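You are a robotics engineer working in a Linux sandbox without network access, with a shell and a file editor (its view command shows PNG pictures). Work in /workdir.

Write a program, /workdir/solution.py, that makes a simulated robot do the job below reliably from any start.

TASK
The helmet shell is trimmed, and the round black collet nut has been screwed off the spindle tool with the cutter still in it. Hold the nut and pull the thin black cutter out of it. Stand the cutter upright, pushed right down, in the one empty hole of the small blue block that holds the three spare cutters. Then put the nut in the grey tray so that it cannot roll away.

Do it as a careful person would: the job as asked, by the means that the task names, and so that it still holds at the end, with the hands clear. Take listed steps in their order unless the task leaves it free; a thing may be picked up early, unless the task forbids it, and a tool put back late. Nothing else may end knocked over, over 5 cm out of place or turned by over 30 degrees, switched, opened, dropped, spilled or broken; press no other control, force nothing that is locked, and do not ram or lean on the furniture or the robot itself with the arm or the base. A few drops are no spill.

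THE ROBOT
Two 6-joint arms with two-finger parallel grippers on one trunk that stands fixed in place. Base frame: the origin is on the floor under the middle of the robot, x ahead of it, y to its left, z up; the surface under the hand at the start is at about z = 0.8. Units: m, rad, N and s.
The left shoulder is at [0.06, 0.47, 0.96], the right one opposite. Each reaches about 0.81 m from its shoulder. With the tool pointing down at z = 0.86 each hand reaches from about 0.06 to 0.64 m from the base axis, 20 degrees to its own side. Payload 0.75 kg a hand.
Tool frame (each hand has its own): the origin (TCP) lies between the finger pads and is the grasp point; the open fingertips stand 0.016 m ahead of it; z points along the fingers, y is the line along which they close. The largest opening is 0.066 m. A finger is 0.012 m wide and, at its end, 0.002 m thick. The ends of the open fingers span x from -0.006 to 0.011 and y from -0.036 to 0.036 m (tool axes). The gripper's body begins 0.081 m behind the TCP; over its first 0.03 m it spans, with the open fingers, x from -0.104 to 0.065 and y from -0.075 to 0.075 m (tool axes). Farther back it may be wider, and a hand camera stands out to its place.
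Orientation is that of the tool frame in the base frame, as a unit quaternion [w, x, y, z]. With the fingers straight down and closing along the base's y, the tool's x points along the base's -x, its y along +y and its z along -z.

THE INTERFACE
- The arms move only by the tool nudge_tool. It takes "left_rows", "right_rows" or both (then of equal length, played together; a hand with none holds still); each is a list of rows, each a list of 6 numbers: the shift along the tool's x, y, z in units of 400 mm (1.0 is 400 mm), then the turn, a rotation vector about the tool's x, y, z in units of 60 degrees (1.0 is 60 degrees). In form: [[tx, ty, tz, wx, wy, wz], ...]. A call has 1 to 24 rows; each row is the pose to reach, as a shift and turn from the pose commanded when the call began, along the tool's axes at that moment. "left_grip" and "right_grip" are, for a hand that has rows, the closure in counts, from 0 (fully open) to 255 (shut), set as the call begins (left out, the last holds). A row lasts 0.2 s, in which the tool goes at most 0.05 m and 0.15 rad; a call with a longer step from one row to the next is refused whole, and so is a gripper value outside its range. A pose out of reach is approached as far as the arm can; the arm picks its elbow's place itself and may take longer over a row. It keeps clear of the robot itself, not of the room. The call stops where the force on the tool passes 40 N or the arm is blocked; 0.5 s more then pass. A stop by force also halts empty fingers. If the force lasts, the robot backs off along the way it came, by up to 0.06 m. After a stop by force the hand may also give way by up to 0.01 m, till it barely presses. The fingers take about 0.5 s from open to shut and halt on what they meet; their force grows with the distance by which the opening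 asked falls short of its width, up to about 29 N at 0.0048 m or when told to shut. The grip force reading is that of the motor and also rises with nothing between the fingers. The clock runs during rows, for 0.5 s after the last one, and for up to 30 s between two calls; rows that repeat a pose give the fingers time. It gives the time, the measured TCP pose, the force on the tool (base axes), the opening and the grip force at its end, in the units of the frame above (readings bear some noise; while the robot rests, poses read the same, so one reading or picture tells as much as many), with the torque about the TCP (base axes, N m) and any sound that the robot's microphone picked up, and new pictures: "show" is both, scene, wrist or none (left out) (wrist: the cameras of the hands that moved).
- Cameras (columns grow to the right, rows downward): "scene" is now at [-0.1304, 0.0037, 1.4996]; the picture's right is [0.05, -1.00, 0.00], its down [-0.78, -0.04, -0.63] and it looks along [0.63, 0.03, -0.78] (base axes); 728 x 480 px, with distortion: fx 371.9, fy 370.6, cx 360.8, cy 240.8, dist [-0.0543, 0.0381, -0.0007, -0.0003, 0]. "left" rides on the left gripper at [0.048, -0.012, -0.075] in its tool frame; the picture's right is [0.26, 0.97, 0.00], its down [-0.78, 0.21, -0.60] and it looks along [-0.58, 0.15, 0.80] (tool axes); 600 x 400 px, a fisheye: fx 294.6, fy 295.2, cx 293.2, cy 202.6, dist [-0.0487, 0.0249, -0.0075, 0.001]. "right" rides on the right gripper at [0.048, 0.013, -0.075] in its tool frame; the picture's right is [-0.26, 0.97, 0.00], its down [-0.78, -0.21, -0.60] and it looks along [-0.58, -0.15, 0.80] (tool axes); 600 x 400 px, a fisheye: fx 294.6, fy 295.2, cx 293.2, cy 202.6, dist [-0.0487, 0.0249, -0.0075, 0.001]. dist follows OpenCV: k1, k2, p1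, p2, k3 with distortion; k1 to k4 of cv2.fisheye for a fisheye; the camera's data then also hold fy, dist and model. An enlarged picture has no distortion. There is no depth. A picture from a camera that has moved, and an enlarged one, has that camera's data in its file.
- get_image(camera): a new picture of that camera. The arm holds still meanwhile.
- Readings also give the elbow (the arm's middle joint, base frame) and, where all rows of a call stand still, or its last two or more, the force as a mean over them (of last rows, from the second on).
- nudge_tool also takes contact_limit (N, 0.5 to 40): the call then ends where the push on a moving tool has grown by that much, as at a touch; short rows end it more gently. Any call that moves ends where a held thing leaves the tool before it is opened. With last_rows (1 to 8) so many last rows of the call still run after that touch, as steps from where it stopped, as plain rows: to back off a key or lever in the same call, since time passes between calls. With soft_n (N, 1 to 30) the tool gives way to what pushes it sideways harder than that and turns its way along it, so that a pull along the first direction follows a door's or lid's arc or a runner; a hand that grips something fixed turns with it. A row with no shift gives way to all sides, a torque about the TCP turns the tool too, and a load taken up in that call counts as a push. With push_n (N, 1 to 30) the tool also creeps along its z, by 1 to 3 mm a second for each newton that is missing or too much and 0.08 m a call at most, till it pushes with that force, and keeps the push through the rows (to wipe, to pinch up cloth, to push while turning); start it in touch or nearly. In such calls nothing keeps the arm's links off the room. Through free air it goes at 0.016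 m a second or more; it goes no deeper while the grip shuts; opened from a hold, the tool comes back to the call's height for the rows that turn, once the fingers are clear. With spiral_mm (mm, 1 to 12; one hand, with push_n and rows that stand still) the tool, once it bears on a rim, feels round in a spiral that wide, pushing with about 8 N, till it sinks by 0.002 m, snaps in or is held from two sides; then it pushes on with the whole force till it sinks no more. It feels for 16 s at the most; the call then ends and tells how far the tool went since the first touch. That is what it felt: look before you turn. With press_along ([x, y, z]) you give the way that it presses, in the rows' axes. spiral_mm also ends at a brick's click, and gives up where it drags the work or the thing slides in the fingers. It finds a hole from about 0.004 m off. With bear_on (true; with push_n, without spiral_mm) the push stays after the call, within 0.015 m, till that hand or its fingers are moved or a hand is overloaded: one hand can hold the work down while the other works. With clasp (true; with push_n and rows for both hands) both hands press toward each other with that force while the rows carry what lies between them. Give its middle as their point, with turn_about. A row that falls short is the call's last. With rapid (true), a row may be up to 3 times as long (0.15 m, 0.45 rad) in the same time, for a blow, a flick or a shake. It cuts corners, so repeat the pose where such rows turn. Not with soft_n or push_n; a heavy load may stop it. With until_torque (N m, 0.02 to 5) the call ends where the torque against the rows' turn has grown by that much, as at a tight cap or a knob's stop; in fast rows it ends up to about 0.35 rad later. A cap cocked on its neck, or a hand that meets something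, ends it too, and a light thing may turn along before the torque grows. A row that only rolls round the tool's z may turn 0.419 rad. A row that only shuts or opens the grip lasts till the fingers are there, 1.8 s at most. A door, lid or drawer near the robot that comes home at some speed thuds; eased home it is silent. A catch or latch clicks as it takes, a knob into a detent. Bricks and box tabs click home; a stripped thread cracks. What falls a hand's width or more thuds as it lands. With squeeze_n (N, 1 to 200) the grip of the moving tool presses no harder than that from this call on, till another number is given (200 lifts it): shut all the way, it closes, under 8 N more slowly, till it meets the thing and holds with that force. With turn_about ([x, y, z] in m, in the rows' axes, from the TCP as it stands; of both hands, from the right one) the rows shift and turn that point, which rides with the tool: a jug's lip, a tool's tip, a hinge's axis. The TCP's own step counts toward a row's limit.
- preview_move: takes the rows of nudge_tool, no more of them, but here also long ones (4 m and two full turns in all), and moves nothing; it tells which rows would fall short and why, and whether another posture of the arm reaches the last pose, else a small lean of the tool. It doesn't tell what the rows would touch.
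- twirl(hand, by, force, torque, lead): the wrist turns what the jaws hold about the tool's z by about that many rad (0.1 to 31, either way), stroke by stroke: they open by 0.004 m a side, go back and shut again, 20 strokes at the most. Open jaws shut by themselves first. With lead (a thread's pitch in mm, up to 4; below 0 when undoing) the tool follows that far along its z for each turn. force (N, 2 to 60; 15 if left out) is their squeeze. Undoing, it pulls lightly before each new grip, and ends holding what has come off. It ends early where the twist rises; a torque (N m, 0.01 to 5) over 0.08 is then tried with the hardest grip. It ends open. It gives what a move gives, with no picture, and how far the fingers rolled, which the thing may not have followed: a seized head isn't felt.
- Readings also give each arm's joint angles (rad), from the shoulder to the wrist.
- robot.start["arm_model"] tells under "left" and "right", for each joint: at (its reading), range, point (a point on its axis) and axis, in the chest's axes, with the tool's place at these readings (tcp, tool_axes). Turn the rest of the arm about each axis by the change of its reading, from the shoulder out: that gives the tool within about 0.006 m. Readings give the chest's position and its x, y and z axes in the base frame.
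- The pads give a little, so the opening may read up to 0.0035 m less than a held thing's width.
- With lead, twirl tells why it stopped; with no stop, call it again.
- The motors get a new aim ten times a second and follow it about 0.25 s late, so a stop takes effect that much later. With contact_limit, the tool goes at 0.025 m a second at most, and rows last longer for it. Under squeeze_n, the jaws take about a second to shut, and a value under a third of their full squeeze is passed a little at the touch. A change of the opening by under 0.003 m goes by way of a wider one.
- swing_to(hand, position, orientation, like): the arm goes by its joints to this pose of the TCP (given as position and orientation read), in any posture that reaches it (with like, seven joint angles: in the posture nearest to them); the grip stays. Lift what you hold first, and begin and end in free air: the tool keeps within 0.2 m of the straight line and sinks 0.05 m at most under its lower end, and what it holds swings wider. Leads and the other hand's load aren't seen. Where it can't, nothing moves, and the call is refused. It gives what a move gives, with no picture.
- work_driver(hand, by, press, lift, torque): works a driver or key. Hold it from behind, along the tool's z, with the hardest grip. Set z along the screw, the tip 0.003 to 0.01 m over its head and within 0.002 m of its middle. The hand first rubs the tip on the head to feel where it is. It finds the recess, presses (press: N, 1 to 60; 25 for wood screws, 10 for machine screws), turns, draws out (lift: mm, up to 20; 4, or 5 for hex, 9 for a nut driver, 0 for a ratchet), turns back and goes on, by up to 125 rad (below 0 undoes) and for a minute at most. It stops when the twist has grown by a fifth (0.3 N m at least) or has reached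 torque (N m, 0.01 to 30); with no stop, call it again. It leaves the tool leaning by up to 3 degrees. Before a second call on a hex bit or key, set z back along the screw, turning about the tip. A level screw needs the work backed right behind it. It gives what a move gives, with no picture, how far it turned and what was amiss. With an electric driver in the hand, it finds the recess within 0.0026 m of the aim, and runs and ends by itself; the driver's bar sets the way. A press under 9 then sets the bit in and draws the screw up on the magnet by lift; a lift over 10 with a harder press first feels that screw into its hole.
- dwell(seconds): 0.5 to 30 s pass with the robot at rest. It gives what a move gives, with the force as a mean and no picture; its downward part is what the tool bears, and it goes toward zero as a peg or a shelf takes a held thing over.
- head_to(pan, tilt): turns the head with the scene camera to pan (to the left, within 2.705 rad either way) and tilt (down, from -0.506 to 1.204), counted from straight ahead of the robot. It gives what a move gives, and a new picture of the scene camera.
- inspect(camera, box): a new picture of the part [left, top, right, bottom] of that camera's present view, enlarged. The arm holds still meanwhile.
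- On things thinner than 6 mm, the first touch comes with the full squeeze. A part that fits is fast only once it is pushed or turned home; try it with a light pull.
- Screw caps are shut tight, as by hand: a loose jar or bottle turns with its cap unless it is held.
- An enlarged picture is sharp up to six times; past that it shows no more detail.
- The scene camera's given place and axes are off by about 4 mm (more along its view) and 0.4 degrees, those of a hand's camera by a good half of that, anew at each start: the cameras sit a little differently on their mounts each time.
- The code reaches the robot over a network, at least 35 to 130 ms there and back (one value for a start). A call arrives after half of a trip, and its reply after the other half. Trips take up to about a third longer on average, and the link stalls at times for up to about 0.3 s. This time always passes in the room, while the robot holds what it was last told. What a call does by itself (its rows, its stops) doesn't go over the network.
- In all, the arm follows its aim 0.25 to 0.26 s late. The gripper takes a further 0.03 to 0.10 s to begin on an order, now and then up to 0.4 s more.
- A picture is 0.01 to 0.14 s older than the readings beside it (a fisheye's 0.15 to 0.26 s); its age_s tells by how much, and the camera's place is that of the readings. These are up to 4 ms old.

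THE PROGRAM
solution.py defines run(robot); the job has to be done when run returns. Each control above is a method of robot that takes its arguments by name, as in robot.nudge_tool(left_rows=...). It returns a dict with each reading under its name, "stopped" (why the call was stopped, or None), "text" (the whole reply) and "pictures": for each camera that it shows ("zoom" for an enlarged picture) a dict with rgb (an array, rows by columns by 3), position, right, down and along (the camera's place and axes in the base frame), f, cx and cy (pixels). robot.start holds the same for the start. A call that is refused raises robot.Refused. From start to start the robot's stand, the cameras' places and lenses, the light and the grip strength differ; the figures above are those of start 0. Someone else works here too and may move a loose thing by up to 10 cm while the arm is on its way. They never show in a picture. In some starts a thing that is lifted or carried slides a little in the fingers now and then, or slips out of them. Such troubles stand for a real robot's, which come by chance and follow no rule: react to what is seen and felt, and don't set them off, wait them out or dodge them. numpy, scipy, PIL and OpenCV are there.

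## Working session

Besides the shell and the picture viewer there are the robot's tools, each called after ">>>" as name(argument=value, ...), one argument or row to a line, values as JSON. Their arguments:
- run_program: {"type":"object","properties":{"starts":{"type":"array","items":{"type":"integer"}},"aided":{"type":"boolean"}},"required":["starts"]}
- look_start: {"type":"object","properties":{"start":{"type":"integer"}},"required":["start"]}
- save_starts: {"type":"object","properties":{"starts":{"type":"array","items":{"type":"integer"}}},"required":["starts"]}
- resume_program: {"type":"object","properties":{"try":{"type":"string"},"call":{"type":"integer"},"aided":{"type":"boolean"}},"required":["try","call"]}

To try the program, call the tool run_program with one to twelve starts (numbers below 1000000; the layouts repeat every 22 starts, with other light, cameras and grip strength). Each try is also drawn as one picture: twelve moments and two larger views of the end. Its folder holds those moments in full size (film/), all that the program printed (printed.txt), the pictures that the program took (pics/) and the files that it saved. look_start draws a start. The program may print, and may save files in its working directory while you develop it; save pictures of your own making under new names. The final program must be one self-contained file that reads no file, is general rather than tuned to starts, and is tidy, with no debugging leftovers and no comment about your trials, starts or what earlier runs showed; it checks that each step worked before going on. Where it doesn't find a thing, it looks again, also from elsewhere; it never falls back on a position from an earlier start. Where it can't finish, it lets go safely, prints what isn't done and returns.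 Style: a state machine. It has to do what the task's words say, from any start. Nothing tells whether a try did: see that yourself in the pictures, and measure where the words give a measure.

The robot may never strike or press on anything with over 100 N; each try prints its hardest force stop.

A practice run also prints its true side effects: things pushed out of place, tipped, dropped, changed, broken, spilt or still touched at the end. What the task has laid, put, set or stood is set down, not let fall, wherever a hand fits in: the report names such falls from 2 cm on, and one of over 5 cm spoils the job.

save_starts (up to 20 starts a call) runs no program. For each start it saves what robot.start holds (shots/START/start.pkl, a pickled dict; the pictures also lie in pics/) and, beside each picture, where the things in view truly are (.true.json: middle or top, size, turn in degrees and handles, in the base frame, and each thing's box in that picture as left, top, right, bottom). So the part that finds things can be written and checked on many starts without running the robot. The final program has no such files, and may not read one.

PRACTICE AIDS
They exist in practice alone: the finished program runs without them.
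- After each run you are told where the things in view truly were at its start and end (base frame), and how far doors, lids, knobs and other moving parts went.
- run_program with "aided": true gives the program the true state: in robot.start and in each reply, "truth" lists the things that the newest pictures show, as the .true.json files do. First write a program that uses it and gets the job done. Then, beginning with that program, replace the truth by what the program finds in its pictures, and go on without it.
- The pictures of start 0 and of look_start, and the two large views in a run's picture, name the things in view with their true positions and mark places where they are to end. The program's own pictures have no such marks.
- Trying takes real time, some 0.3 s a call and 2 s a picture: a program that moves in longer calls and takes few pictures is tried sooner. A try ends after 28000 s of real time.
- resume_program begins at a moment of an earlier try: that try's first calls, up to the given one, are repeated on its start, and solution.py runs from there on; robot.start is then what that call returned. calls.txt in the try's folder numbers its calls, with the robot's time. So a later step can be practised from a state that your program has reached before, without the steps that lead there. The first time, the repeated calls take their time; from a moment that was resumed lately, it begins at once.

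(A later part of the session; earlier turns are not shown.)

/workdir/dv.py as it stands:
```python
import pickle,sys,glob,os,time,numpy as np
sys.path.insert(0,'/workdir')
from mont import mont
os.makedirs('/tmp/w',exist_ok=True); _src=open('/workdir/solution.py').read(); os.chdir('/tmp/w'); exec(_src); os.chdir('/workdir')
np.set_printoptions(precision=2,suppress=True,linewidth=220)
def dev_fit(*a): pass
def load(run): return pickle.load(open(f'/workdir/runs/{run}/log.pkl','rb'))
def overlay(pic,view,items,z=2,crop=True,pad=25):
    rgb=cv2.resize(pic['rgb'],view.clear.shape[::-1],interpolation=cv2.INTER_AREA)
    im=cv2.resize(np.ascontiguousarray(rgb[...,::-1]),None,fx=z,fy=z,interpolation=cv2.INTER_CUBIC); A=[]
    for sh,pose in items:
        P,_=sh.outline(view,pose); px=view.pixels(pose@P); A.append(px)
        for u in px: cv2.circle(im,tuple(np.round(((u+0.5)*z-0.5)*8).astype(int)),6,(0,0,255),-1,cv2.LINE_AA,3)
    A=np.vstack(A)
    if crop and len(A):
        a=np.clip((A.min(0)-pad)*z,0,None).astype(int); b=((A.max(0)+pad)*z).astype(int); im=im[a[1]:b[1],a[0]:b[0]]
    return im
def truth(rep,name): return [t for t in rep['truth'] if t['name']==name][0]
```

```bash
cd /workdir && cat src/4_hand.py src/5_scene.py
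```

```text
# ---------------------------------------------------------------- the cameras: on the hands and in the head

WIDE_REACHES = (30, 22, 16, 10, 7, 5, 3, 3)  # pixels


def webbed(corners):
    """Points along all lines between the corners of a convex part."""
    pairs = itertools.combinations(corners, 2)
    return np.vstack([np.linspace(a, b, int(np.linalg.norm(a - b) / (14 * MM)) + 2) for a, b in pairs])


def enlarge(link, camera, low, high, finest):
    box = [int(v) for v in np.r_[low, high]]
    return View(link.call("inspect", camera=camera, box=box)["pictures"]["zoom"], finest)


class Hand(Arm):
    """An arm that corrects its readings by looking at parts whose place is known."""

    def __init__(self, link, side):
        super().__init__(link, side)
        self.lens = link.readings["pictures"][side]
        self.mount = self.pose().inverse() @ View(self.lens).camera
        y = self.mount.p[1] / MM
        body = [cuboid((-18, 28), (-75, 75), (-103, -75)), cuboid((-38, 30), (-30, 30), (-210, -86)),
                cuboid((-117, -63), (-23, 23), (-138, -95)), cuboid((40, 62), (y - 12, y + 12), (-96, -76))]
        self.body = np.vstack([webbed(part) for part in body])

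    def hull(self, opening):
        """Points all over the hand, in tool axes."""
        return np.vstack([self.body] + [webbed(part) for part in fingers(opening).parts])

    def look(self, points, margin):
        """An enlarged picture of these points (tool axes)."""
        seen = self.mount.inverse() @ points
        angle = np.arctan2(np.linalg.norm(seen[:, :2], axis=1), seen[:, 2])
        pixels = unit(seen[:, :2]) * angle[:, None] * self.lens["f"] + [self.lens["cx"], self.lens["cy"]]
        size = np.array(self.lens["rgb"].shape[1::-1])
        low = np.clip(pixels.min(axis=0) - margin, size * [0.1, 0], size * 0.7)
        high = np.clip(pixels.max(axis=0) + margin, low + 60, size * [0.9, 1])
        return enlarge(self.link, self.side, low, high, 520)

    def view_of(self, points, margin=25):
        """An enlarged picture of these points (base frame), less what the fingers hide."""
        view = self.look(self.pose().inverse() @ points, margin)
        view.camera = self.pose() @ self.mount
        view.cover(fingers(self.opening), self.mount.inverse(), int(view.f / 80))
        return view

    def calibrate_camera(self):
        """Find how the camera truly sits on the hand, from the outline of the open fingers; tell if that worked."""
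        tips = Fingertips(self.opening)
        view = self.look(tips.points[tips.points[:, 2] > 0], 50)
        fit = Fit(view, [tips], lambda x: self.mount.shifted(x).inverse(), np.eye(3) * (2.5 * MM) ** 2)
        fit.refine(WIDE_REACHES)
        dev_fit('tips', self, fit)
        if fit.score > 0.6:
            self.mount = self.mount.shifted(fit.x)
        return fit.score > 0.6

    def sight(self, name, shapes, pose, view=None):
        """Find the shapes, which should be at pose, and correct the arm's bias to agree with them.

        If they don't fit, they are allowed to be more tilted, turned or nudged."""
        q = self.angles()
        travel = np.linalg.norm(q - self.last_fix)
        if view is None:
            view = self.view_of(pose @ shapes[0].points, 70 if travel > 0.5 else 30)

        def place(x):
            camera = self.true_pose(q, self.bias + x[:9]) @ self.mount
            return camera.inverse() @ pose.turned(x[9:], shapes[-1].middle)

        for least_drift, play in ((0.02, [0.1, 0.1, 1]), (0.4, [12, 12, 15])):
            drift = np.diag(self.BIAS_DRIFT ** 2) * np.clip(travel, least_drift, 1.0)
            prior = block_diag(self.bias_cov + drift, np.diag(np.radians(play) ** 2))
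            near, searched, widely = (Fit(view, shapes, place, prior) for _ in range(3))
            fits = near.refine(), searched.search().refine(), widely.search().refine(WIDE_REACHES)
            fit = max(fits, key=lambda fit: fit.score - 0.03 * fit.surprise)
            note('   starts', [round(f.score, 2) for f in fits])
            dev_fit(name, self, fit)
            if fit.score > 0.5 and fit.surprise < 3.6:
                self.bias, self.bias_cov, self.last_fix = self.bias + fit.x[:9], fit.cov[:9, :9], q
                return
        raise Setback(f"the {name} is not where it was seen")


class Head:
    """The scene camera."""

    def __init__(self, link, hands):
        self.link, self.hands = link, hands
        self.direction = self.wide = None

    def aim(self, pan, tilt):
        if self.direction != (pan, tilt):
            self.wide = View(self.link.call("head_to", pan=pan, tilt=tilt)["pictures"]["scene"])
            self.direction = (pan, tilt)

    def view_of(self, points, margin=12):
        """An enlarged picture of these points (base frame), less what the hands hide."""
        pixels = self.wide.pixels(self.wide.camera.inverse() @ points)
        size = np.array(self.wide.clear.shape[::-1])
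        low, high = np.maximum(pixels.min(axis=0) - margin, 0), np.minimum(pixels.max(axis=0) + margin, size)
        view = enlarge(self.link, "scene", low, high, 1500)
        for hand in self.hands:
            view.cover(Shape([hand.hull(hand.opening)]), view.camera.inverse() @ hand.pose(), int(view.f / 50))
        return view


# ---------------------------------------------------------------- how things stand

BASE = Pose(np.zeros(3))
TABLE_TOP = (BASE, cuboid((0, 900), (-600, 600), (700, 805)))
FURNITURE = [(BASE, cuboid((600, 900), (-600, 600), (800, 940))),
             (BASE, cuboid((640, 900), (-600, 600), (800, 1200))),
             (BASE, cuboid((-100, 210), (-600, 600), (800, 835)))]
THICK_WALLS = [wall + np.sign(wall - wall.mean(axis=0)) * [4 * MM, 4 * MM, 0] for wall in TRAY.parts]
WORK_CORNERS = np.array(list(itertools.product(*WORK_AREA.T)))
CLOSE_UP = cuboid((-65, 65), (-65, 65), (0, 50))


def is_over(point, shape, pose):
    return (np.abs(pose.inverse() @ point) < shape.points.max(axis=0))[:2].all()


def likeliest_place(view, shape, attitudes):
    return rough_poses(view, shape, attitudes, WORK_AREA)[0] @ shape.middle


def lit_from_above(view, nut):
    """How closely the brightness of the nut's surface follows its upward tilt, if the nut is at this pose."""
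    points, normals = nut @ NUT_SURFACE, NUT_NORMALS @ nut.R.T
    facing = (unit(view.camera.p - points) * normals).sum(axis=1) > 0.3
    dark = view.sample(view.layers["dark"], view.pixels(view.camera.inverse() @ points[facing]))
    tilt = normals[facing, 2]
    return float(-unit(dark - dark.mean()) @ unit(tilt - tilt.mean()))


def fluting(view, cutter):
    """How much rougher the cutter's head end looks than its foot, if the cutter is at this pose."""
    across = np.outer(np.arange(-4, 5) * MM, unit(np.cross(cutter.axis, view.camera.p - cutter.p)))

    def roughness(lowest):
        line = cutter @ np.outer(lowest + np.arange(9) * 1.5 * MM, UP)
        pixels = view.pixels(view.camera.inverse() @ (line + across[:, None]))
        bumps = np.abs(np.diff(view.sample(view.layers["dark"], pixels), 2, axis=1))
        return float((bumps * view.sample(view.clear, pixels)[:, 1:-1]).mean(axis=1).max())

    return roughness(34 * MM) - roughness(4 * MM)


def find_cutter_head(view, pose, spread):
    """The cutter's pose near this one by the outline of its collar and flutes, and the fit's score."""
    to_camera = view.camera.inverse()
    fit = Fit(view, [CUTTER_HEAD], lambda x: to_camera @ pose.moved(x), np.diag(spread) ** 2).refine((7, 5, 3, 3))
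    dev_fit('head', None, fit)
    return pose.moved(fit.x), fit.score


class Scene:
    """What one survey has found. The cutter is in the "nut", the "hand", the "block" or the "open"."""

    def __init__(self, earlier=None, cutter_in=None):
        self.block = self.tray = self.nut = self.cutter = self.hole = None
        self.cutter_in = cutter_in
        self.hole_offset = None if earlier is None else earlier.block.R @ earlier.hole

    def missing(self):
        found = {"block": self.block, "nut": self.nut, "tray": self.tray, "cutter": self.cutter_in}
        return [name for name, value in found.items() if value is None]

    def observe(self, eye):
        """Look through this camera for all that is still missing."""
        view = eye.view_of(WORK_CORNERS)
        if self.block is None:
            self.find_block(view)
        if self.tray is None:
            self.find_tray(view)
        self.cover_known(view)
        for shape, pose in ((BLOCK, self.block), (TRAY, self.tray)):
            if pose is not None:
                view.cover(shape, view.camera.inverse() @ pose, 3)
        if self.nut is None:
            self.find_nut(eye, view)
        if self.cutter_in is None and self.block is not None:
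            self.find_seated_cutter(eye)
        if self.missing() == ["cutter"]:
            self.find_loose_cutter(eye, view)
        if not self.missing() and self.nut_in_tray():
            self.nut = self.nut.shifted(UP * TRAY_FLOOR)

    def cover_known(self, view):
        """Leave the spare cutters and the nut, once they are found, out of further searches."""
        spares = [SPARE + at for at in HOLES if at is not self.hole]
        for shape, pose in ((Shape(spares), self.block), (NUT, self.nut)):
            if pose is not None:
                view.cover(shape, view.camera.inverse() @ pose, 2)

    def close_up(self, eye, place):
        """A close view of the table about this place, less what stands before it, and the area to search."""
        middle = np.r_[place[:2], TABLE]
        view = eye.view_of(middle + CLOSE_UP)
        self.cover_known(view)
        for wall in TRAY.parts if self.tray else ():
            across = wall.mean(axis=0) * [1, 1, 0]
            if np.prod((self.tray.inverse() @ [view.camera.p, middle] - across) @ across) < 0:
                view.cover(Shape([wall]), view.camera.inverse() @ self.tray, 2)
        return view, middle + np.outer([-1, 1], [0.045, 0.045, 0])

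    def find_block(self, view):
        """The empty hole is the one over which the block's blue top shows."""
        block, score = find_resting(view, BLOCK, FLAT, WORK_AREA)
        above = np.array(HOLES)[:, None] + np.linspace(8, 16, 5)[:, None] * MM * UP
        pixels = view.pixels(view.camera.inverse() @ block @ above)
        blue = view.sample(view.layers["blue"], pixels).mean(axis=1)
        note('block', score, block.p * 1e3, heading_of(block.R[:, 0]), blue * 100)
        if score < 0.7 or view.sample(view.clear, pixels).min() < 1:
            return
        if blue.max() > 0.4:
            self.block, self.hole = block, HOLES[blue.argmax()]
        elif self.hole_offset is not None:
            self.block, self.hole = block, min(HOLES, key=lambda at: np.linalg.norm(block.R @ at - self.hole_offset))

    def find_tray(self, view):
        tray, score = find_resting(view, TRAY, FLAT, WORK_AREA)
        note('tray', score, tray.p * 1e3, heading_of(tray.R[:, 0]))
        if score > 0.45:
            self.tray = tray

    def find_nut(self, eye, view):
        """Standing and lying, the nut can have much the same outline; its shading tells the two apart."""
        close, area = self.close_up(eye, likeliest_place(view, NUT, [BASE] + NUT_LYING[:12:3]))
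        found = [find_resting(close, NUT, [attitude], area) for attitude in [BASE, NUT_OVERTURNED] + NUT_LYING]
        nut, score = max(found, key=lambda fit: fit[1] + lit_from_above(close, fit[0]))
        note('nut', nut.p * 1e3, nut.axis * 100, [(round(f[1], 2), round(lit_from_above(close, f[0]), 2)) for f in found[:2] + [max(found[2:], key=lambda fit: fit[1] + lit_from_above(close, fit[0]))]])
        if score < 0.55:
            return
        self.nut = nut
        close.cover(NUT, close.camera.inverse() @ nut, 2)
        for pose in either_way(nut, NUT_HEIGHT):
            seat = pose @ Pose(UP * CUTTER_SEAT)
            if self.cutter_in is None and find_cutter_head(close, seat, [1 * MM] * 3 + [0.05] * 3)[1] > 0.55:
                self.nut, self.cutter_in = pose, "nut"

    def find_seated_cutter(self, eye):
        close = eye.view_of(self.mouth + CLOSE_UP)
        if find_cutter_head(close, self.seated, [1.5 * MM] * 3 + [0.03] * 3)[1] > 0.7:
            self.cutter_in = "block"

    def find_loose_cutter(self, eye, view):
        """A cutter that has fallen stands or lies, on the table or on top of the block."""
        self.cover_known(view)
        for place in (likeliest_place(view, CUTTER, [BASE] + CUTTER_LYING[:15]), self.mouth, self.nut.p):
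            close, area = self.close_up(eye, place)
            found = [find_resting(close, CUTTER, attitudes, area) for attitudes in ([BASE], CUTTER_LYING)]
            found = [(way, score) for pose, score in found for way in either_way(pose, CUTTER_LENGTH)]
            cutter, score = max(((pose, score * (fluting(close, pose) > 0.009)) for pose, score in found),
                                key=lambda fit: fit[1])
            note('cutter', place * 1e3, cutter.p * 1e3, cutter.axis * 100, [(round(f[1], 2), round(fluting(close, f[0]), 3)) for f in found])
            if score > 0.6:
                rest = cutter @ (UP * CUTTER_LENGTH / 2) if on_its_side(cutter) else cutter.p
                on_top = close.on_level(close.pixels(close.camera.inverse() @ rest), rest[2] + self.hole[2])
                self.cutter = cutter.shifted(on_top - rest) if is_over(on_top, BLOCK, self.block) else cutter
                self.cutter_in = "open"
                return

    def nut_in_tray(self):
        return is_over(self.nut @ NUT.middle, TRAY, self.tray)

    def near_cutter(self, point, distance):
        """Whether a loose cutter comes this near the point, as seen from above."""
        return self.cutter is not None and np.linalg.norm((self.cutter @ CUTTER.points - point)[:, :2], axis=1).min() < distance

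    @property
    def nut_shape(self):
        return NUT_WITH_CUTTER if self.cutter_in == "nut" else NUT

    @property
    def cutter_shape(self):
        """Next to the nut, a loose cutter makes one black silhouette with it."""
        if not self.near_cutter(self.nut.p, 0.06):
            return CUTTER
        return Shape(CUTTER.parts + [self.cutter.inverse() @ self.nut @ part for part in NUT.parts])

    @property
    def mouth(self):
        """The middle of the hole's mouth."""
        return self.block @ self.hole

    @property
    def seated(self):
        """The cutter's pose when it is right down in the hole."""
        return Pose(self.mouth - UP * HOLE_DEPTH)

    def obstacles(self, target):
        """All that a hand should keep off while it deals with the target, as poses with boxes."""
        filled = [at for at in HOLES if at is not self.hole or (self.cutter_in == "block" and target != "cutter")]
        boxes = FURNITURE + [(self.block, BLOCK.points)] + [(self.tray, wall) for wall in THICK_WALLS]
        boxes += [(self.block, SPARE + at) for at in filled]
        if target == "cutter":
            return boxes + [(self.nut, NUT.points)]
        return boxes if self.cutter is None else boxes + [(self.cutter, CUTTER.points)]
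```

```bash
cd /workdir && cat src/6_plan.py src/dev.py build.sh
```

```text
# ---------------------------------------------------------------- choosing poses

PINCH = np.array([3, 0, 8]) * MM  # where things are taken between the pads, in tool axes
NUT_GRIP = 16 * MM                # height on the nut at which it is taken
CUTTER_GRIP = 43 * MM             # and on the cutter, by its flutes
WIDE, NARROW = Arm.FULL_OPENING, 16 * MM
HOLD_LEAN, PULL_LEAN = 52, 50
AMPLE_ROOM = 20 * MM
WORK_SPOTS = [np.array([x, y, TABLE]) for x in (0.29, 0.315, 0.34, 0.37) for y in np.arange(-0.08, 0.17, 0.03)]


def pinching(point, heading, lean):
    R = leaning(heading, lean)
    return Pose(point - R @ PINCH, R)


def backed(pose, back, up=0.0):
    return pose.shifted(UP * up - pose.axis * back)


def standoff(pose):
    return backed(pose, 0.11, 0.03)


def fan(heading, widest, step=10):
    """Headings to either side of this one, the nearest first."""
    return heading + np.array(sorted(range(-widest, widest + 1, step), key=abs))


def clearance(points, obstacles):
    """The least distance from the points to any obstacle; it is negative inside one."""
    least = np.inf
    for pose, box in obstacles:
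        local = pose.inverse() @ points
        outside = np.maximum(box.min(axis=0) - local, local - box.max(axis=0))
        least = min(least, (np.linalg.norm(outside.clip(0), axis=1) + outside.max(axis=1).clip(None, 0)).min())
    return least


def roomiest(options, ample=AMPLE_ROOM):
    """Of (room, choice) pairs in order of liking, the first with ample room, or else the one with clearly most."""
    best = (-np.inf, None)
    for option in options:
        if option[0] >= ample:
            return option
        if option[0] > best[0] + 1 * MM:
            best = option
    return best


class Planner:
    """Chooses hands and poses that are in reach and have room, for dealing with one target."""

    def __init__(self, scene, left, right, target):
        self.scene, self.left, self.right, self.target = scene, left, right, target
        self.obstacles = scene.obstacles(target)
        self.opening = WIDE if target == "nut" else NARROW

    def room(self, hand, pose, opening, slack=0.17):
        """The hand's clearance on its way to pose and as it shuts there; minus infinity if it is out of reach.

        A nearly straight elbow counts as little room, since its friction then reads as a great force."""
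        if not (hand.reaches(pose, slack) and hand.reaches(standoff(pose), slack)):
            return -np.inf
        hull = hand.hull(opening)
        swept = np.vstack([backed(pose, back) @ hull for back in (0, 0.03, 0.06)]
                          + [pose @ fingers(opening * share).points for share in (0.8, 0.62)])
        return min(clearance(swept, self.obstacles), (hand.posture(pose)[2] - 0.5) * 40 * MM)

    def pinch(self, hand, point, lean, headings=None):
        if headings is None:
            headings = fan(heading_of(point - hand.chain.shoulder), 60 if abs(lean) > 10 else 120)
        poses = (pinching(point, heading, lean) for heading in headings)
        return roomiest((self.room(hand, pose, self.opening), pose) for pose in poses)

    def transfer(self, hand, taking, putting):
        """The room for taking a thing and putting it down, each given as a pinch, and the hand with both poses."""
        room, take = self.pinch(hand, *taking)
        if take is None:
            return room, None
        room_there, put = self.pinch(hand, *putting)
        return min(room, room_there), (hand, take, put)

    def decide(self, options, ample=AMPLE_ROOM):
        room, choice = roomiest(options, ample)
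        if room < -2 * MM:
            raise Setback(f"no hand can get at the {self.target}")
        return choice

    def stance(self, spot, slack):
        """The room for both hands about a nut at spot, and their poses for holding it and for pulling."""
        def option(heading):
            hold = pinching(spot + UP * NUT_GRIP, heading + 150, HOLD_LEAN)
            pull = pinching(spot + UP * (CUTTER_SEAT + CUTTER_GRIP), heading, PULL_LEAN)
            return min(self.room(self.right, hold, WIDE, slack), self.room(self.left, pull, NARROW, slack)), (hold, pull)

        return roomiest(option(heading) for heading in (-25, -35, -15, -45))

    def work_spot(self):
        """A place near the nut where both hands have room."""
        spots = sorted(WORK_SPOTS, key=lambda spot: np.linalg.norm(spot - self.scene.nut.p))
        return self.decide((self.stance(spot, 0.28)[0], spot) for spot in spots)

    def moving_nut(self, *goals):
        """How to take the standing nut to one of the goals."""
        grip = self.scene.nut @ (UP * NUT_HEIGHT / 2) + UP * (NUT_GRIP - NUT_HEIGHT / 2)
        return self.decide(self.transfer(hand, (grip, lean), (goal + UP * NUT_GRIP, lean))
                           for goal in goals for hand in (self.right, self.left) for lean in (30, 22, 38, 15, 46, 2))

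    def raising(self, grip, heading, hands, leans):
        """The room, hand and pose for taking a lying part, leaning back so that leaning forward raises it."""
        options = ((hand, self.pinch(hand, grip, lean, [heading])) for lean in leans for hand in hands)
        return roomiest((room, (hand, take)) for hand, (room, take) in options)

    def turning(self, grip, heading, hands, leans, height):
        """How to lay a lying part down anew, gripped at this height, so that it can be raised from there."""
        spots = sorted((spot + UP * height for spot in WORK_SPOTS), key=lambda spot: np.linalg.norm(spot - grip))
        places = ((spot, goal) for spot in spots[::2] for goal in fan(heading, 160, 40))
        good = ((spot, goal) for spot, goal in places
                if all(self.raising(spot, goal + off, hands, leans)[0] >= AMPLE_ROOM for off in (0, -15, 15)))
        ways = [(hand, flip, lean)
                for hand, lean, flip in itertools.product((self.left, self.right), (0, 15, -15, 30, -30), (0, 180))
                if self.pinch(hand, grip, lean, [heading + flip])[0] > -2 * MM]
        return self.decide(self.transfer(hand, (grip, lean, [heading + flip]), (spot, lean, [goal + flip]))
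                           for spot, goal in itertools.islice(good, 12) for hand, flip, lean in ways)

    def hole_heading(self, pose_for):
        """The left hand's heading for working at the hole: square to the block if that has room."""
        square = (heading_of(self.scene.block.R[:, 1]) + 90) % 180 - 90
        options = ((self.room(self.left, pose_for(heading), NARROW), heading) for heading in fan(square, 75, 15))
        return self.decide(options, ample=5 * MM)




# ================= development only
import pickle as _pickle, time as _time, traceback as _tb
_LOG = []
_NOTES = open('notes.txt', 'w')
np.set_printoptions(precision=1, suppress=True, linewidth=200)
def note(*a):
    print(f'[{len(_LOG)}]', *[round(x, 3) if isinstance(x, float) else x for x in a], file=_NOTES, flush=True)
def describe(pose):
    return f'({pose.p * 1e3} h{heading_of(pose.axis):.0f} l{angle_between(pose.axis, -UP):.0f})'
_call = Link.call
_LINK = []
def _logged(self, control, **k):
    _LINK[:] = [self]
    r = _call(self, control, **k); _LOG.append((control, k, r))
    if r.get('stopped'): note('STOPPED', r['stopped'])
    return r
Link.call = _logged
def dev_picture(camera):
    r = _LINK[0].call('get_image', camera=camera)
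    note('pic', camera, [(t['name'][-6:], t['centre'], t.get('tilt')) for t in r.get('truth', []) if t['name'] in ('collet nut', 'black router burr')])
def dev_fit(name, hand, fit):
    x = fit.x
    note('fit', hand.side if hand else '', name, f'{fit.score:.2f} s{fit.surprise:.1f}', *((np.degrees(x[:6]), x[6:9] * 1e3, np.degrees(x[9:])) if len(x) == 12 else (x[:3] * 1e3, np.degrees(x[3:]))))
    rgb = [r for c, k, r in _LOG if c == 'inspect'][-1]['pictures']['zoom']['rgb']
    rgb = cv2.resize(rgb, fit.view.clear.shape[::-1], interpolation=cv2.INTER_AREA)
    im = (rgb[..., ::-1] * (0.7 + 0.3 * fit.view.clear[..., None])).astype(np.uint8).copy()
    for sh in fit.shapes:
        for u in fit.view.pixels(fit.place(x) @ sh.outline(fit.view, fit.place(x))[0]):
            cv2.circle(im, tuple(int(v) for v in np.round(u * 8)), 5, (0, 0, 255), -1, cv2.LINE_AA, 3)
    cv2.putText(im, f'{len(_LOG)} {name} {fit.score:.2f}', (5, 25), 0, 0.8, (0, 0, 255), 2)
    cv2.imwrite(f'fit_{len(_LOG):03d}_{name}.jpg', im)
_run = run
def run(robot):
    try:
        _run(robot)
    except Exception:
        print(_tb.format_exc()[-600:])
    finally:
        _pickle.dump((robot.start, _LOG), open('log.pkl', 'wb'))

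DEV_FAULTS = __FAULTS__
_armed, _rng, _topple, _rim = [], [], [], []
def dev_drop(job, where):
    if not _rng:
        _rng.append(np.random.default_rng(int(abs(job.link.robot.start['left_position'][0]) * 1e4 + abs(job.link.robot.start['right_position'][1]) * 1e7)))
        DEV_FAULTS[:] = [f[_rng[0].integers(len(f))] for f in DEV_FAULTS]
        if DEV_FAULTS[:1] == ['topple']:
            DEV_FAULTS[0] = 'cutter'; _topple.append(1)
    if DEV_FAULTS and DEV_FAULTS[0] in ('rim', 'tray') and where == 'nut' and job.cutter_seated:
        job.dev_off = _rng[0].uniform(-0.018, 0.018) if DEV_FAULTS.pop(0) == 'rim' else _rng[0].uniform(-0.045, -0.022); _rim.append(job)
    elif DEV_FAULTS and DEV_FAULTS[0] == where:
        _armed.append(DEV_FAULTS.pop(0))
    elif DEV_FAULTS and DEV_FAULTS[0] == 'keep' and where == 'over':
        DEV_FAULTS.pop(0); note('FAULT keep'); raise Setback('dev keep')
_play = Arm.play
def _faulty(self, commands, **k):
    if _rim:
        tray = _rim[0].scene.tray; off = _rim[0].dev_off
        for i, q in enumerate(commands):
            p = tray.inverse() @ (self.true_pose(q, self.bias) @ PINCH)
            if abs(p[0]) < 0.0985 + off and abs(p[1]) < 0.0735 + off:
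                _rim.pop(); note('FAULT rim', i, p * 1e3)
                _play(self, commands[:i + 1]); self.grip(WIDE); self.move(self.pose().shifted(UP * 0.04)); self.grip(0)
                raise Setback('dev slip')
    if not _armed:
        return _play(self, commands, **k)
    where = _armed.pop(); n = len(commands); cut = int(_rng[0].integers(1, max(2, n - 3)))
    note('FAULT', where, cut, n)
    _play(self, commands[:cut])
    if _topple:
        a = _rng[0].uniform(0, 2 * np.pi); note('topple', np.degrees(a))
        self.move(self.pose().moved(np.r_[0, 0, 0.004, -np.sin(a) * 0.35, np.cos(a) * 0.35, 0]), rest=2)
        self.grip(0.04); self.move(backed(self.pose(), 0.03, 0.03)); self.grip(0)
        raise Setback('dev slip')
    _play(self, commands[cut:cut + 5], **{self.side + '_grip': 0 if where == 'nut' else 190})
    self.move(self.pose().shifted(UP * 0.03)); self.grip(0)
    raise Setback('dev slip')
Arm.play = _faulty
cd /workdir; cat src/[0-7]_*.py src/dev.py | sed "s/__FAULTS__/${1:-[]}/" > solution.py
```

```bash
cd /workdir && head -c 29000 src/7_task.py
```

```text
# ---------------------------------------------------------------- the job

MOST_SETBACKS, MOST_STATES = 12, 100
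LIFTS = np.arange(0, 130, 5) * MM


def between_pads(pose):
    """A round part's pose in tool axes, once the shutting fingers have centred it."""
    return Pose(pose.p * [1, 0, 1], turn_onto(pose.axis, pose.axis * [1, 0, 1]) @ pose.R)


class Job:
    """The state machine. Each state is a method that does one step, checks it and returns the next state.

    A state that fails raises Setback, which leads to recover and from there to a fresh survey."""

    def __init__(self, robot):
        self.link = Link(robot)
        self.left, self.right = self.hands = Hand(self.link, "left"), Hand(self.link, "right")
        self.head = Head(self.link, self.hands)
        self.scene = None
        self.held = self.held_cov = None  # the free cutter's pose in the left hand's tool axes
        self.uncalibrated = list(self.hands)
        self.nut_fetched = self.cutter_seated = self.nut_stowed = False

    def planner(self, target):
        return Planner(self.scene, self.left, self.right, target)

    # ------------------------------------------------------------ motions

    def park(self, hand):
        """Back out along the fingers and go where the hand hides nothing from the head."""
        pose, side = hand.pose(), 1 if hand is self.left else -1
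        if pose.p[2] < TABLE + 0.11:
            hand.move(backed(pose, 0.04), 0.08)
            hand.move(backed(pose, 0.05, max(0.0, TABLE + 0.09 - pose.p[2])))
        goal = Pose([0.27, side * 0.37, 1.03], leaning(0, 10))
        if np.linalg.norm(hand.pose().p - goal.p) > 0.04:
            hand.move(goal)

    def close_in(self, hand, grasp, name, shapes, pose, near):
        """Go to near before the grasp, steering by the sight of the part at pose."""
        hand.move(standoff(grasp), rest=2)
        hand.sight(name, shapes, pose)
        hand.move(backed(grasp, near), 0.1, rest=2)
        hand.sight(name, shapes, pose)

    def grasp(self, hand, name, width, pose):
        """Shut the fingers on the part at pose; gives its pose in tool axes."""
        hand.grip(0)
        note('grasp', name, hand.side, hand.opening)
        if not hand.holds(width):
            raise Setback(f"the fingers missed the {name}")
        return between_pads(hand.pose().inverse() @ pose)

    def take_nut(self, hand, take):
        hand.grip(WIDE)
        self.close_in(hand, take, "nut", [self.scene.nut_shape], self.scene.nut, 0.055)
        hand.settle(take)
        return self.grasp(hand, "nut", NUT_WIDTH, self.scene.nut)

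    def take_loose_cutter(self, hand, take):
        """For a lying cutter, the fingertips first feel for what it lies on."""
        cutter = self.scene.cutter
        hand.grip(NARROW)
        self.close_in(hand, take, "cutter", [self.scene.cutter_shape], cutter, 0.04)
        if on_its_side(cutter):
            hand.settle(take.shifted(UP * 6 * MM))
            if not hand.lower(take.shifted(-UP * 15 * MM)):
                raise Setback("the fingertips met nothing beside the cutter")
            hand.relax()
        else:
            hand.settle(take, speed=0.04)
        note('at', (hand.pose().p - take.p) * 1e3)
        return self.grasp(hand, "cutter", CUTTER_WIDTH, cutter)

    def carry(self, hand, goal, name, load):
        """Carry the load (points in tool axes) to just above goal, no higher than the things on the way ask for."""
        width = hand.opening
        points, obstacles = np.vstack([hand.hull(width), load]), self.scene.obstacles(name) + [TABLE_TOP]
        lifts = [next((h for h in LIFTS if clearance(pose @ points + UP * h, obstacles) > 17 * MM), LIFTS[-1])
                 for pose in hand.way_to(goal)]
        lifts = maximum_filter1d(lifts, 3)
        note('carry', lifts * 1e3)
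        hand.settle(hand.pose().shifted(UP * lifts[0]), 5 * MM, tries=2)
        dev_drop(self, name)
        hand.move(goal.shifted(UP * lifts[-1]), 0.12, rest=2, arch=lifts - np.linspace(lifts[0], lifts[-1], len(lifts)))
        if not hand.holds(width):
            raise Setback(f"the {name} has slipped out")

    def set_down(self, hand, goal, opening):
        hand.move(goal.shifted(UP * 7 * MM), 0.06)
        if not hand.lower(goal.shifted(-UP * 18 * MM)):
            raise Setback("there was nothing to set the load on")
        note('down', (hand.pose().p - goal.p) * 1e3)
        hand.relax()
        hand.grip(opening)
        self.park(hand)

    def move_nut(self, hand, take, put):
        note('nut by', hand.side, describe(take), describe(put))
        in_tool = self.take_nut(hand, take)
        self.carry(hand, put, "nut", in_tool @ self.scene.nut_shape.points)
        self.set_down(hand, put, WIDE)

    def over_hole(self, heading, height):
        """The left hand's pose that holds the cutter upright with its foot so high above the hole."""
        R = leaning(heading, PULL_LEAN)
        R = turn_onto(R @ self.held.axis, UP) @ R
        return Pose(self.scene.mouth + UP * height - R @ self.held.p, R)

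    def foot_from_hole(self):
        return self.left.pose() @ self.held.p - self.scene.mouth

    def descend(self, heading, heights, lead):
        """Bring the cutter down through these heights (mm), learning the sideways lead that keeps it over the hole."""
        for height in heights:
            self.left.move(self.over_hole(heading, height * MM).shifted(lead), 0.03, rest=2)
            lead = lead - 0.4 * self.foot_from_hole() * [1, 1, 0]
        return lead

    def push_home(self):
        """Press the cutter down in its hole and let go of it."""
        hand = self.left
        hand.push(-UP * 14)
        hand.relax()
        self.held = None
        hand.grip(NARROW)
        hand.move(backed(hand.pose(), 0.04), 0.05)

    # ------------------------------------------------------------ looking

    def lookouts(self, scene):
        """Cameras to look through, each brought into place when its turn comes."""
        for pan, tilt in ((0.0, 0.88), (0.1, 0.98)):
            self.head.aim(pan, tilt)
            yield self.head
        for hand, side in ((self.left, 1), (self.right, -1)):
            if not hand.shut:
                for x, y in ((0.36, 0.12), (0.28, 0.06)):
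                    hand.move(Pose([x, side * y, 1.05], leaning(0, 10)), rest=2)
                    if scene.block is not None:
                        with contextlib.suppress(Setback):
                            hand.sight("block", [BLOCK], scene.block)
                    yield hand
                self.park(hand)

    def sight_cutter(self, view):
        """Find how the cutter sits between the left hand's fingers: as before, or else slid along the pads."""
        to_camera = self.left.mount.inverse()
        pivot = self.held @ Pose(UP * CUTTER_GRIP)

        def in_tool(x):
            return pivot.moved(x) @ Pose(-UP * CUTTER_GRIP)

        def fitted(spread, slide):
            fit = Fit(view, [CUTTER], lambda x: to_camera @ in_tool(x), self.held_cov + np.diag(spread) ** 2)
            fit.x[:3] = pivot.axis * slide * MM
            return fit.refine()

        firm = fitted([0.2 * MM, 0.1 * MM, 0.2 * MM, 0.003, 0.005, 0.003], 0)
        slid = max((fitted([3 * MM, 0.3 * MM, 3 * MM, 0.01, 0.15, 0.01], slide) for slide in (0, -3, 3, -6, 6, -9)),
                   key=lambda fit: fit.score)
        fit = firm if firm.score > slid.score - 0.05 and firm.surprise < 4 else slid
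        dev_fit('firm' if fit is firm else 'slid', self.left, fit)
        if fit.score < 0.6:
            raise Setback("the cutter is not seen in the fingers")
        self.held, self.held_cov = in_tool(fit.x), fit.cov

    def sight_hole(self, margin):
        """Find both the held cutter and the block in one picture."""
        hand, scene = self.left, self.scene
        view = hand.view_of(np.vstack([scene.block @ BLOCK.points, hand.pose() @ self.held.p]), margin)
        self.sight_cutter(view)
        view.cover(CUTTER, hand.mount.inverse() @ self.held, 3)
        hand.sight("block", [BLOCK, Shape([HOLE + scene.hole])], scene.block, view)

    # ------------------------------------------------------------ states

    def prepare(self):
        for hand in list(self.uncalibrated):
            self.park(hand)
            if not hand.calibrate_camera():
                hand.move(Pose(hand.pose().p * [1.2, 0.6, 1], leaning(0, 0)))
                raise Setback("the fingertips are not seen")
            self.uncalibrated.remove(hand)
        return self.survey

    def survey(self):
        """Find all four things, from as many places as that takes."""
        scene = Scene(self.scene, None if self.held is None else "hand")
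        for eye in self.lookouts(scene):
            scene.observe(eye)
            if not scene.missing():
                if eye is not self.head:
                    self.park(eye)
                self.scene = scene
                return self.choose
        raise Setback("not seen: the " + " and the ".join(scene.missing()))

    def choose(self):
        scene = self.scene
        self.cutter_seated &= scene.cutter_in == "block"
        self.nut_stowed &= scene.nut_in_tray() and not on_its_side(scene.nut)
        if scene.cutter_in == "hand":
            return self.stand_cutter
        if scene.cutter_in == "open":
            crowded = on_its_side(scene.cutter) and scene.near_cutter(scene.nut.p, 0.055)
            return self.clear_nut if crowded and not on_its_side(scene.nut) else self.pick_up_cutter
        if scene.cutter_in == "block" and not self.cutter_seated:
            return self.check_cutter
        if on_its_side(scene.nut):
            return self.stand_nut
        if scene.cutter_in == "nut":
            room = self.planner("nut").stance(scene.nut.p, 0.15)[0]
            return self.pull_cutter if room > (2 if self.nut_fetched else 10) * MM else self.fetch_nut
        return None if self.nut_stowed else self.stow_nut

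    def fetch_nut(self):
        """Bring the nut to where both hands can get at it."""
        planner = self.planner("nut")
        self.move_nut(*planner.moving_nut(planner.work_spot()))
        self.nut_fetched = True
        return self.survey

    def pull_cutter(self):
        """The right hand holds the nut down on the table while the left one draws the cutter up and out."""
        left, right, nut = self.left, self.right, self.scene.nut
        hold, pull = self.planner("nut").stance(nut.p, 0.15)[1]
        left.grip(NARROW)
        self.close_in(left, pull, "nut", [NUT_WITH_CUTTER], nut, 0.045)
        left.move(standoff(pull))
        in_tool = self.take_nut(right, hold)
        centred = np.r_[(right.pose() @ in_tool.p)[:2], nut.p[2]]
        right.push(-UP * 14)
        pull = pull.shifted(centred - nut.p)
        left.move(backed(pull, 0.03), 0.08)
        left.settle(pull, speed=0.04)
        held = self.grasp(left, "cutter", CUTTER_WIDTH, Pose(centred + UP * CUTTER_SEAT))

        def drawn():
            return left.pose().p[2] - pull.p[2] - (right.pose().p[2] - hold.p[2])

        for rise in range(15, 70, 10):
            left.move(pull.shifted(UP * rise * MM), 0.03)
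            note('pull', drawn() * 1e3, left.opening, right.opening)
            if drawn() > 18 * MM:
                break
        if drawn() < 15 * MM or not (left.holds(CUTTER_WIDTH) and right.holds(NUT_WIDTH)):
            raise Setback("the cutter did not come out of the nut")
        self.held, self.held_cov = held, np.diag([1 * MM, 0.3 * MM, 1 * MM, 0.015, 0.02, 0.015]) ** 2
        left.move(pull.shifted(UP * 26 * MM - unit(pull.axis * [1, 1, 0]) * 0.04), 0.08)
        right.relax()
        right.grip(WIDE)
        self.park(right)
        return self.stand_cutter

    def stand_cutter(self):
        """Steer the cutter's foot into the hole by sight; if it lands on the rim, lift it and look again."""
        hand = self.left
        heading = self.planner("cutter").hole_heading(lambda heading: self.over_hole(heading, -HOLE_DEPTH))
        before = self.over_hole(heading, 15 * MM).shifted(-yaw(heading)[:, 0] * 0.07)
        self.carry(hand, before, "cutter", self.held @ CUTTER.points)
        self.sight_cutter(hand.view_of(hand.pose() @ self.held @ CUTTER.points))
        note('held', heading, self.held.p * 1e3, self.held.axis * 100)
        self.sight_hole(50)
        dev_drop(self, 'over')
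        for _ in range(4):
            hand.move(self.over_hole(heading, 18 * MM), 0.08)
            lead = self.descend(heading, (14, 10.5, 7.5), np.zeros(3))
            self.sight_hole(15)
            lead = self.descend(heading, (5.5, 3.5, 1.8), lead)
            note('foot', self.foot_from_hole() * 1e3, lead * 1e3)
            hand.lower(self.over_hole(heading, -HOLE_DEPTH).shifted(lead))
            note('lowered', self.foot_from_hole() * 1e3)
            if self.foot_from_hole()[2] < -10 * MM:
                self.push_home()
                return self.check_cutter
        raise Setback("the cutter does not go into the hole")

    def check_cutter(self):
        """Measure how deep the cutter stands, and push again if it is not right down."""
        hand, scene = self.left, self.scene
        scene.cutter_in = "block"
        home = scene.seated
        grip = home @ (UP * CUTTER_GRIP)
        heading = self.planner("cutter").hole_heading(lambda heading: pinching(grip, heading, PULL_LEAN))
        take = pinching(grip, heading, PULL_LEAN)
        if np.linalg.norm(hand.pose().p - take.p) > 0.08:
            hand.grip(NARROW)
            self.close_in(hand, take, "block", [BLOCK], scene.block, 0.04)
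        view = hand.view_of(scene.block @ BLOCK.points)
        hand.sight("block", [BLOCK], scene.block, view)
        view.camera = hand.pose() @ hand.mount
        cutter, score = max((find_cutter_head(view, home.shifted(UP * rise * MM), [1 * MM, 1 * MM, 3 * MM] + [0.04] * 3)
                             for rise in (0, 4, 8, 12)), key=lambda found: found[1])
        note('seated', score, (cutter.p - home.p) * 1e3, cutter.axis * 100)
        if score < 0.55:
            raise Setback("the cutter is not seen in its hole")
        if cutter.p[2] - home.p[2] > 2.5 * MM:
            hand.settle(pinching(cutter @ (UP * CUTTER_GRIP), heading, PULL_LEAN), speed=0.04)
            self.grasp(hand, "cutter", CUTTER_WIDTH, cutter)
            hand.lower(hand.pose().shifted(home.p - cutter.p))
            self.push_home()
            return self.check_cutter
        self.cutter_seated = True
        self.park(hand)
        return self.survey

    def stow_nut(self):
        """Stand the nut on its flat foot in the middle of the tray; follow the tray if that has been moved."""
        scene = self.scene
        self.nut_stowed = scene.nut_in_tray()  # if it has fallen in, it may be too near a wall to be taken again
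        hand, take, put = self.planner("nut").moving_nut(scene.tray.p + UP * TRAY_FLOOR)
        note('nut by', hand.side, describe(take), describe(put))
        load = self.take_nut(hand, take) @ NUT.points
        self.carry(hand, put, "nut", load)
        expected = scene.tray.p
        scene.find_tray(self.head.view_of(WORK_CORNERS))
        if np.linalg.norm(scene.tray.p - expected) > 25 * MM:
            planner, grip = self.planner("nut"), scene.tray.p + UP * (TRAY_FLOOR + NUT_GRIP)
            put = planner.decide([planner.pinch(hand, grip, angle_between(put.axis, -UP))])
            self.carry(hand, put, "nut", load)
        self.set_down(hand, put, WIDE)
        self.nut_stowed = True
        return self.survey

    def stand_nut(self):
        """Set a nut that lies on its side on a flat end, turning it on the table first if need be."""
        planner, nut = self.planner("nut"), self.scene.nut
        ways = [nut] if self.scene.cutter_in == "nut" else either_way(nut, NUT_HEIGHT)
        parts = [(way @ (UP * NUT_GRIP), heading_of(way.axis), self.hands, (-38, -28, -18)) for way in ways]
        room, raising = roomiest(planner.raising(*part) for part in parts)
        if room > 5 * MM:
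            hand, take = raising
            put = planner.decide(planner.pinch(hand, spot + UP * NUT_GRIP, HOLD_LEAN) for spot in [planner.work_spot()])
            self.move_nut(hand, take, put)
        else:
            self.move_nut(*planner.turning(*parts[0], NUT_WIDTH / 2))
        return self.survey

    def clear_nut(self):
        """Set the nut down well away from a cutter that lies next to it."""
        away = [spot for spot in WORK_SPOTS if not self.scene.near_cutter(spot, 0.11)]
        self.move_nut(*self.planner("nut").moving_nut(*sorted(away, key=lambda spot: spot[1])[:3]))
        return self.survey

    def pick_up_cutter(self):
        """Take up a cutter that has fallen. One that lies the wrong way for that is turned on the table first."""
        planner, cutter = self.planner("cutter"), self.scene.cutter
        grip = cutter @ (UP * CUTTER_GRIP)
        if on_its_side(cutter):
            part = grip + UP * 5.5 * MM, heading_of(cutter.axis), [self.left], [-30]
            room, raising = planner.raising(*part)
            if room < 5 * MM:
                hand, take, put = planner.turning(*part, 9 * MM)
                note('turn', hand.side, describe(take), describe(put))
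                self.carry(hand, put, "cutter", self.take_loose_cutter(hand, take) @ CUTTER.points)
                self.set_down(hand, put, NARROW)
                return self.survey
            take = raising[1]
        else:
            take = planner.decide([planner.pinch(self.left, grip, PULL_LEAN)])
        note('raise', describe(take))
        self.held = self.take_loose_cutter(self.left, take)
        self.held_cov = np.diag([2 * MM, 0.3 * MM, 2 * MM, 0.02, 0.06, 0.02]) ** 2
        return self.stand_cutter

    def recover(self):
        """Keep hold of a free cutter, set down whatever else the fingers have, and get clear."""
        if not self.left.holds(CUTTER_WIDTH):
            self.held = None
        for hand in self.hands:
            if hand is self.left and self.held is not None:
                hand.move(hand.pose().shifted(UP * (TABLE + 0.07 - (hand.pose() @ self.held.p)[2])), 0.06)
                hand.move(Pose([0.36, 0.38, hand.pose().p[2]], self.over_hole(10, 0).R), 0.1)
            else:
                self.let_go(hand)
            hand.doubt()
        return self.prepare

    def let_go(self, hand):
        if hand.shut and hand.opening > 1.5 * MM:
            hand.lower(hand.pose().shifted(UP * (TABLE - 5 * MM - hand.pose().p[2])))
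            hand.relax()
            hand.grip(min(WIDE, hand.opening + 2 * NARROW))
        self.park(hand)
        if hand.shut:
            hand.grip(WIDE)

    def give_up(self):
        self.held = None
        for hand in self.hands:
            try:
                self.let_go(hand)
            except Setback as setback:
                print(f"While letting go: {setback}.")
        steps = {"the cutter does not stand in the block": self.cutter_seated, "the nut is not in the tray": self.nut_stowed}
        print("Not done: " + ("; ".join(step for step, done in steps.items() if not done) or "the last check") + ".")


def run(robot):
    job, setbacks = Job(robot), 0
    state = job.prepare
    for _ in range(MOST_STATES):
        try:
            note('==', state.__name__)
            state = state()
        except Setback as setback:
            print(f"Setback in {state.__name__}: {setback}.")
            note('SETBACK', setback)
            state, setbacks = job.recover, setbacks + 1
        if state is None:
            print("Done: the cutter stands in the block and the nut stands in the tray.")
            return
        if setbacks > MOST_SETBACKS:
            break
    job.give_up()
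```

```bash
cd /workdir && cat ed.py && cat b23.py && cat src/[0-7]_*.py | grep -vE '^\s*(note|dev_fit|dev_drop)\(' | awk 'length > 118 {print length": "$0}'; python3 -c "import pyflakes" ; python3 --version
```

```text
def sub(path, old, new):
    s=open(path).read(); assert s.count(old)==1,(path,old,s.count(old)); open(path,'w').write(s.replace(old,new))
from dv import *
from multiprocessing import Pool
G=Scene.observe.__globals__
def one(seed):
    rng=np.random.default_rng(seed)
    start=pickle.load(open(f'/workdir/shots/{seed%40}/start.pkl','rb'))
    class R: pass
    R.start=start; j=Job(R)
    y0=(0,-0.05,0.05)[seed%3]; off=np.r_[rng.uniform(-0.02,0.02,2),0]
    s=j.scene=Scene(None,'nut'); s.block=Pose([0.45,y0+0.17,0.8]+off,yaw(90)); s.tray=Pose([0.45,y0-0.19,0.8]+off,yaw(90)); s.hole=HOLES[0]
    def shove(p):
        while True:
            a=rng.uniform(0,2*np.pi); q=p+rng.uniform(0.05,0.1)*np.array([np.cos(a),np.sin(a),0])
            if clearance(q[None]+UP*0.01,[(s.block,BLOCK.points),(s.tray,TRAY.points)])>0.03 and 0.25<q[0]<0.58: return q
    s.nut=Pose([0.47,y0,0.8]+off); out=[]; t=time.time()
    try:
        if seed%2: s.nut=Pose(shove(s.nut.p))
        out.append(f'y0 {y0} nut {(s.nut.p[:2]*1e3).round()}')
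        P=j.planner('nut'); spot=P.work_spot(); h,a,b=P.moving_nut(spot)
        r=[P.room(h,a,WIDE),P.room(h,b,WIDE),P.stance(spot+np.r_[rng.normal(0,0.004,2),0],0.15)[0]]
        s.nut=Pose(spot if seed%4<2 else shove(spot)); s.cutter_in='block'; out.append(f'spot {(spot[:2]*1e3).round()} then {(s.nut.p[:2]*1e3).round()}')
        P=j.planner('nut'); h2,a,b=P.moving_nut(s.tray.p+UP*0.004); r+=[P.room(h2,a,WIDE),P.room(h2,b,WIDE)]
        out.append(f'{h.side} {h2.side} {(np.array(r)*1e3).round()}')
        if min(r)>0.012: return (spot[0],time.time()-t)
    except Setback as e: out.append(str(e))
    return ' '.join(out)
with Pool(2) as p: R=p.map(one,range(120))
ok=[r for r in R if not isinstance(r,str)]
from collections import Counter
print(len(ok),Counter(r[0] for r in ok),max(r[1] for r in ok))
for r in R:
    if isinstance(r,str): print(r)
128:         return self.cutter is not None and np.linalg.norm((self.cutter @ CUTTER.points - point)[:, :2], axis=1).min() < distance
121:             return min(self.room(self.right, hold, WIDE, slack), self.room(self.left, pull, NARROW, slack)), (hold, pull)
120:         hand.move(goal.shifted(UP * lifts[-1]), 0.12, rest=2, arch=lifts - np.linspace(lifts[0], lifts[-1], len(lifts)))
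119:         """Bring the cutter down through these heights (mm), learning the sideways lead that keeps it over the hole."""
120:         cutter, score = max((find_cutter_head(view, home.shifted(UP * rise * MM), [1 * MM, 1 * MM, 3 * MM] + [0.04] * 3)
120:             put = planner.decide(planner.pinch(hand, spot + UP * NUT_GRIP, HOLD_LEAN) for spot in [planner.work_spot()])
125:         steps = {"the cutter does not stand in the block": self.cutter_seated, "the nut is not in the tray": self.nut_stowed}
Python 3.13.15Traceback (most recent call last):
  File "<string>", line 1, in <module>
    import pyflakes
ModuleNotFoundError: No module named 'pyflakes'
```

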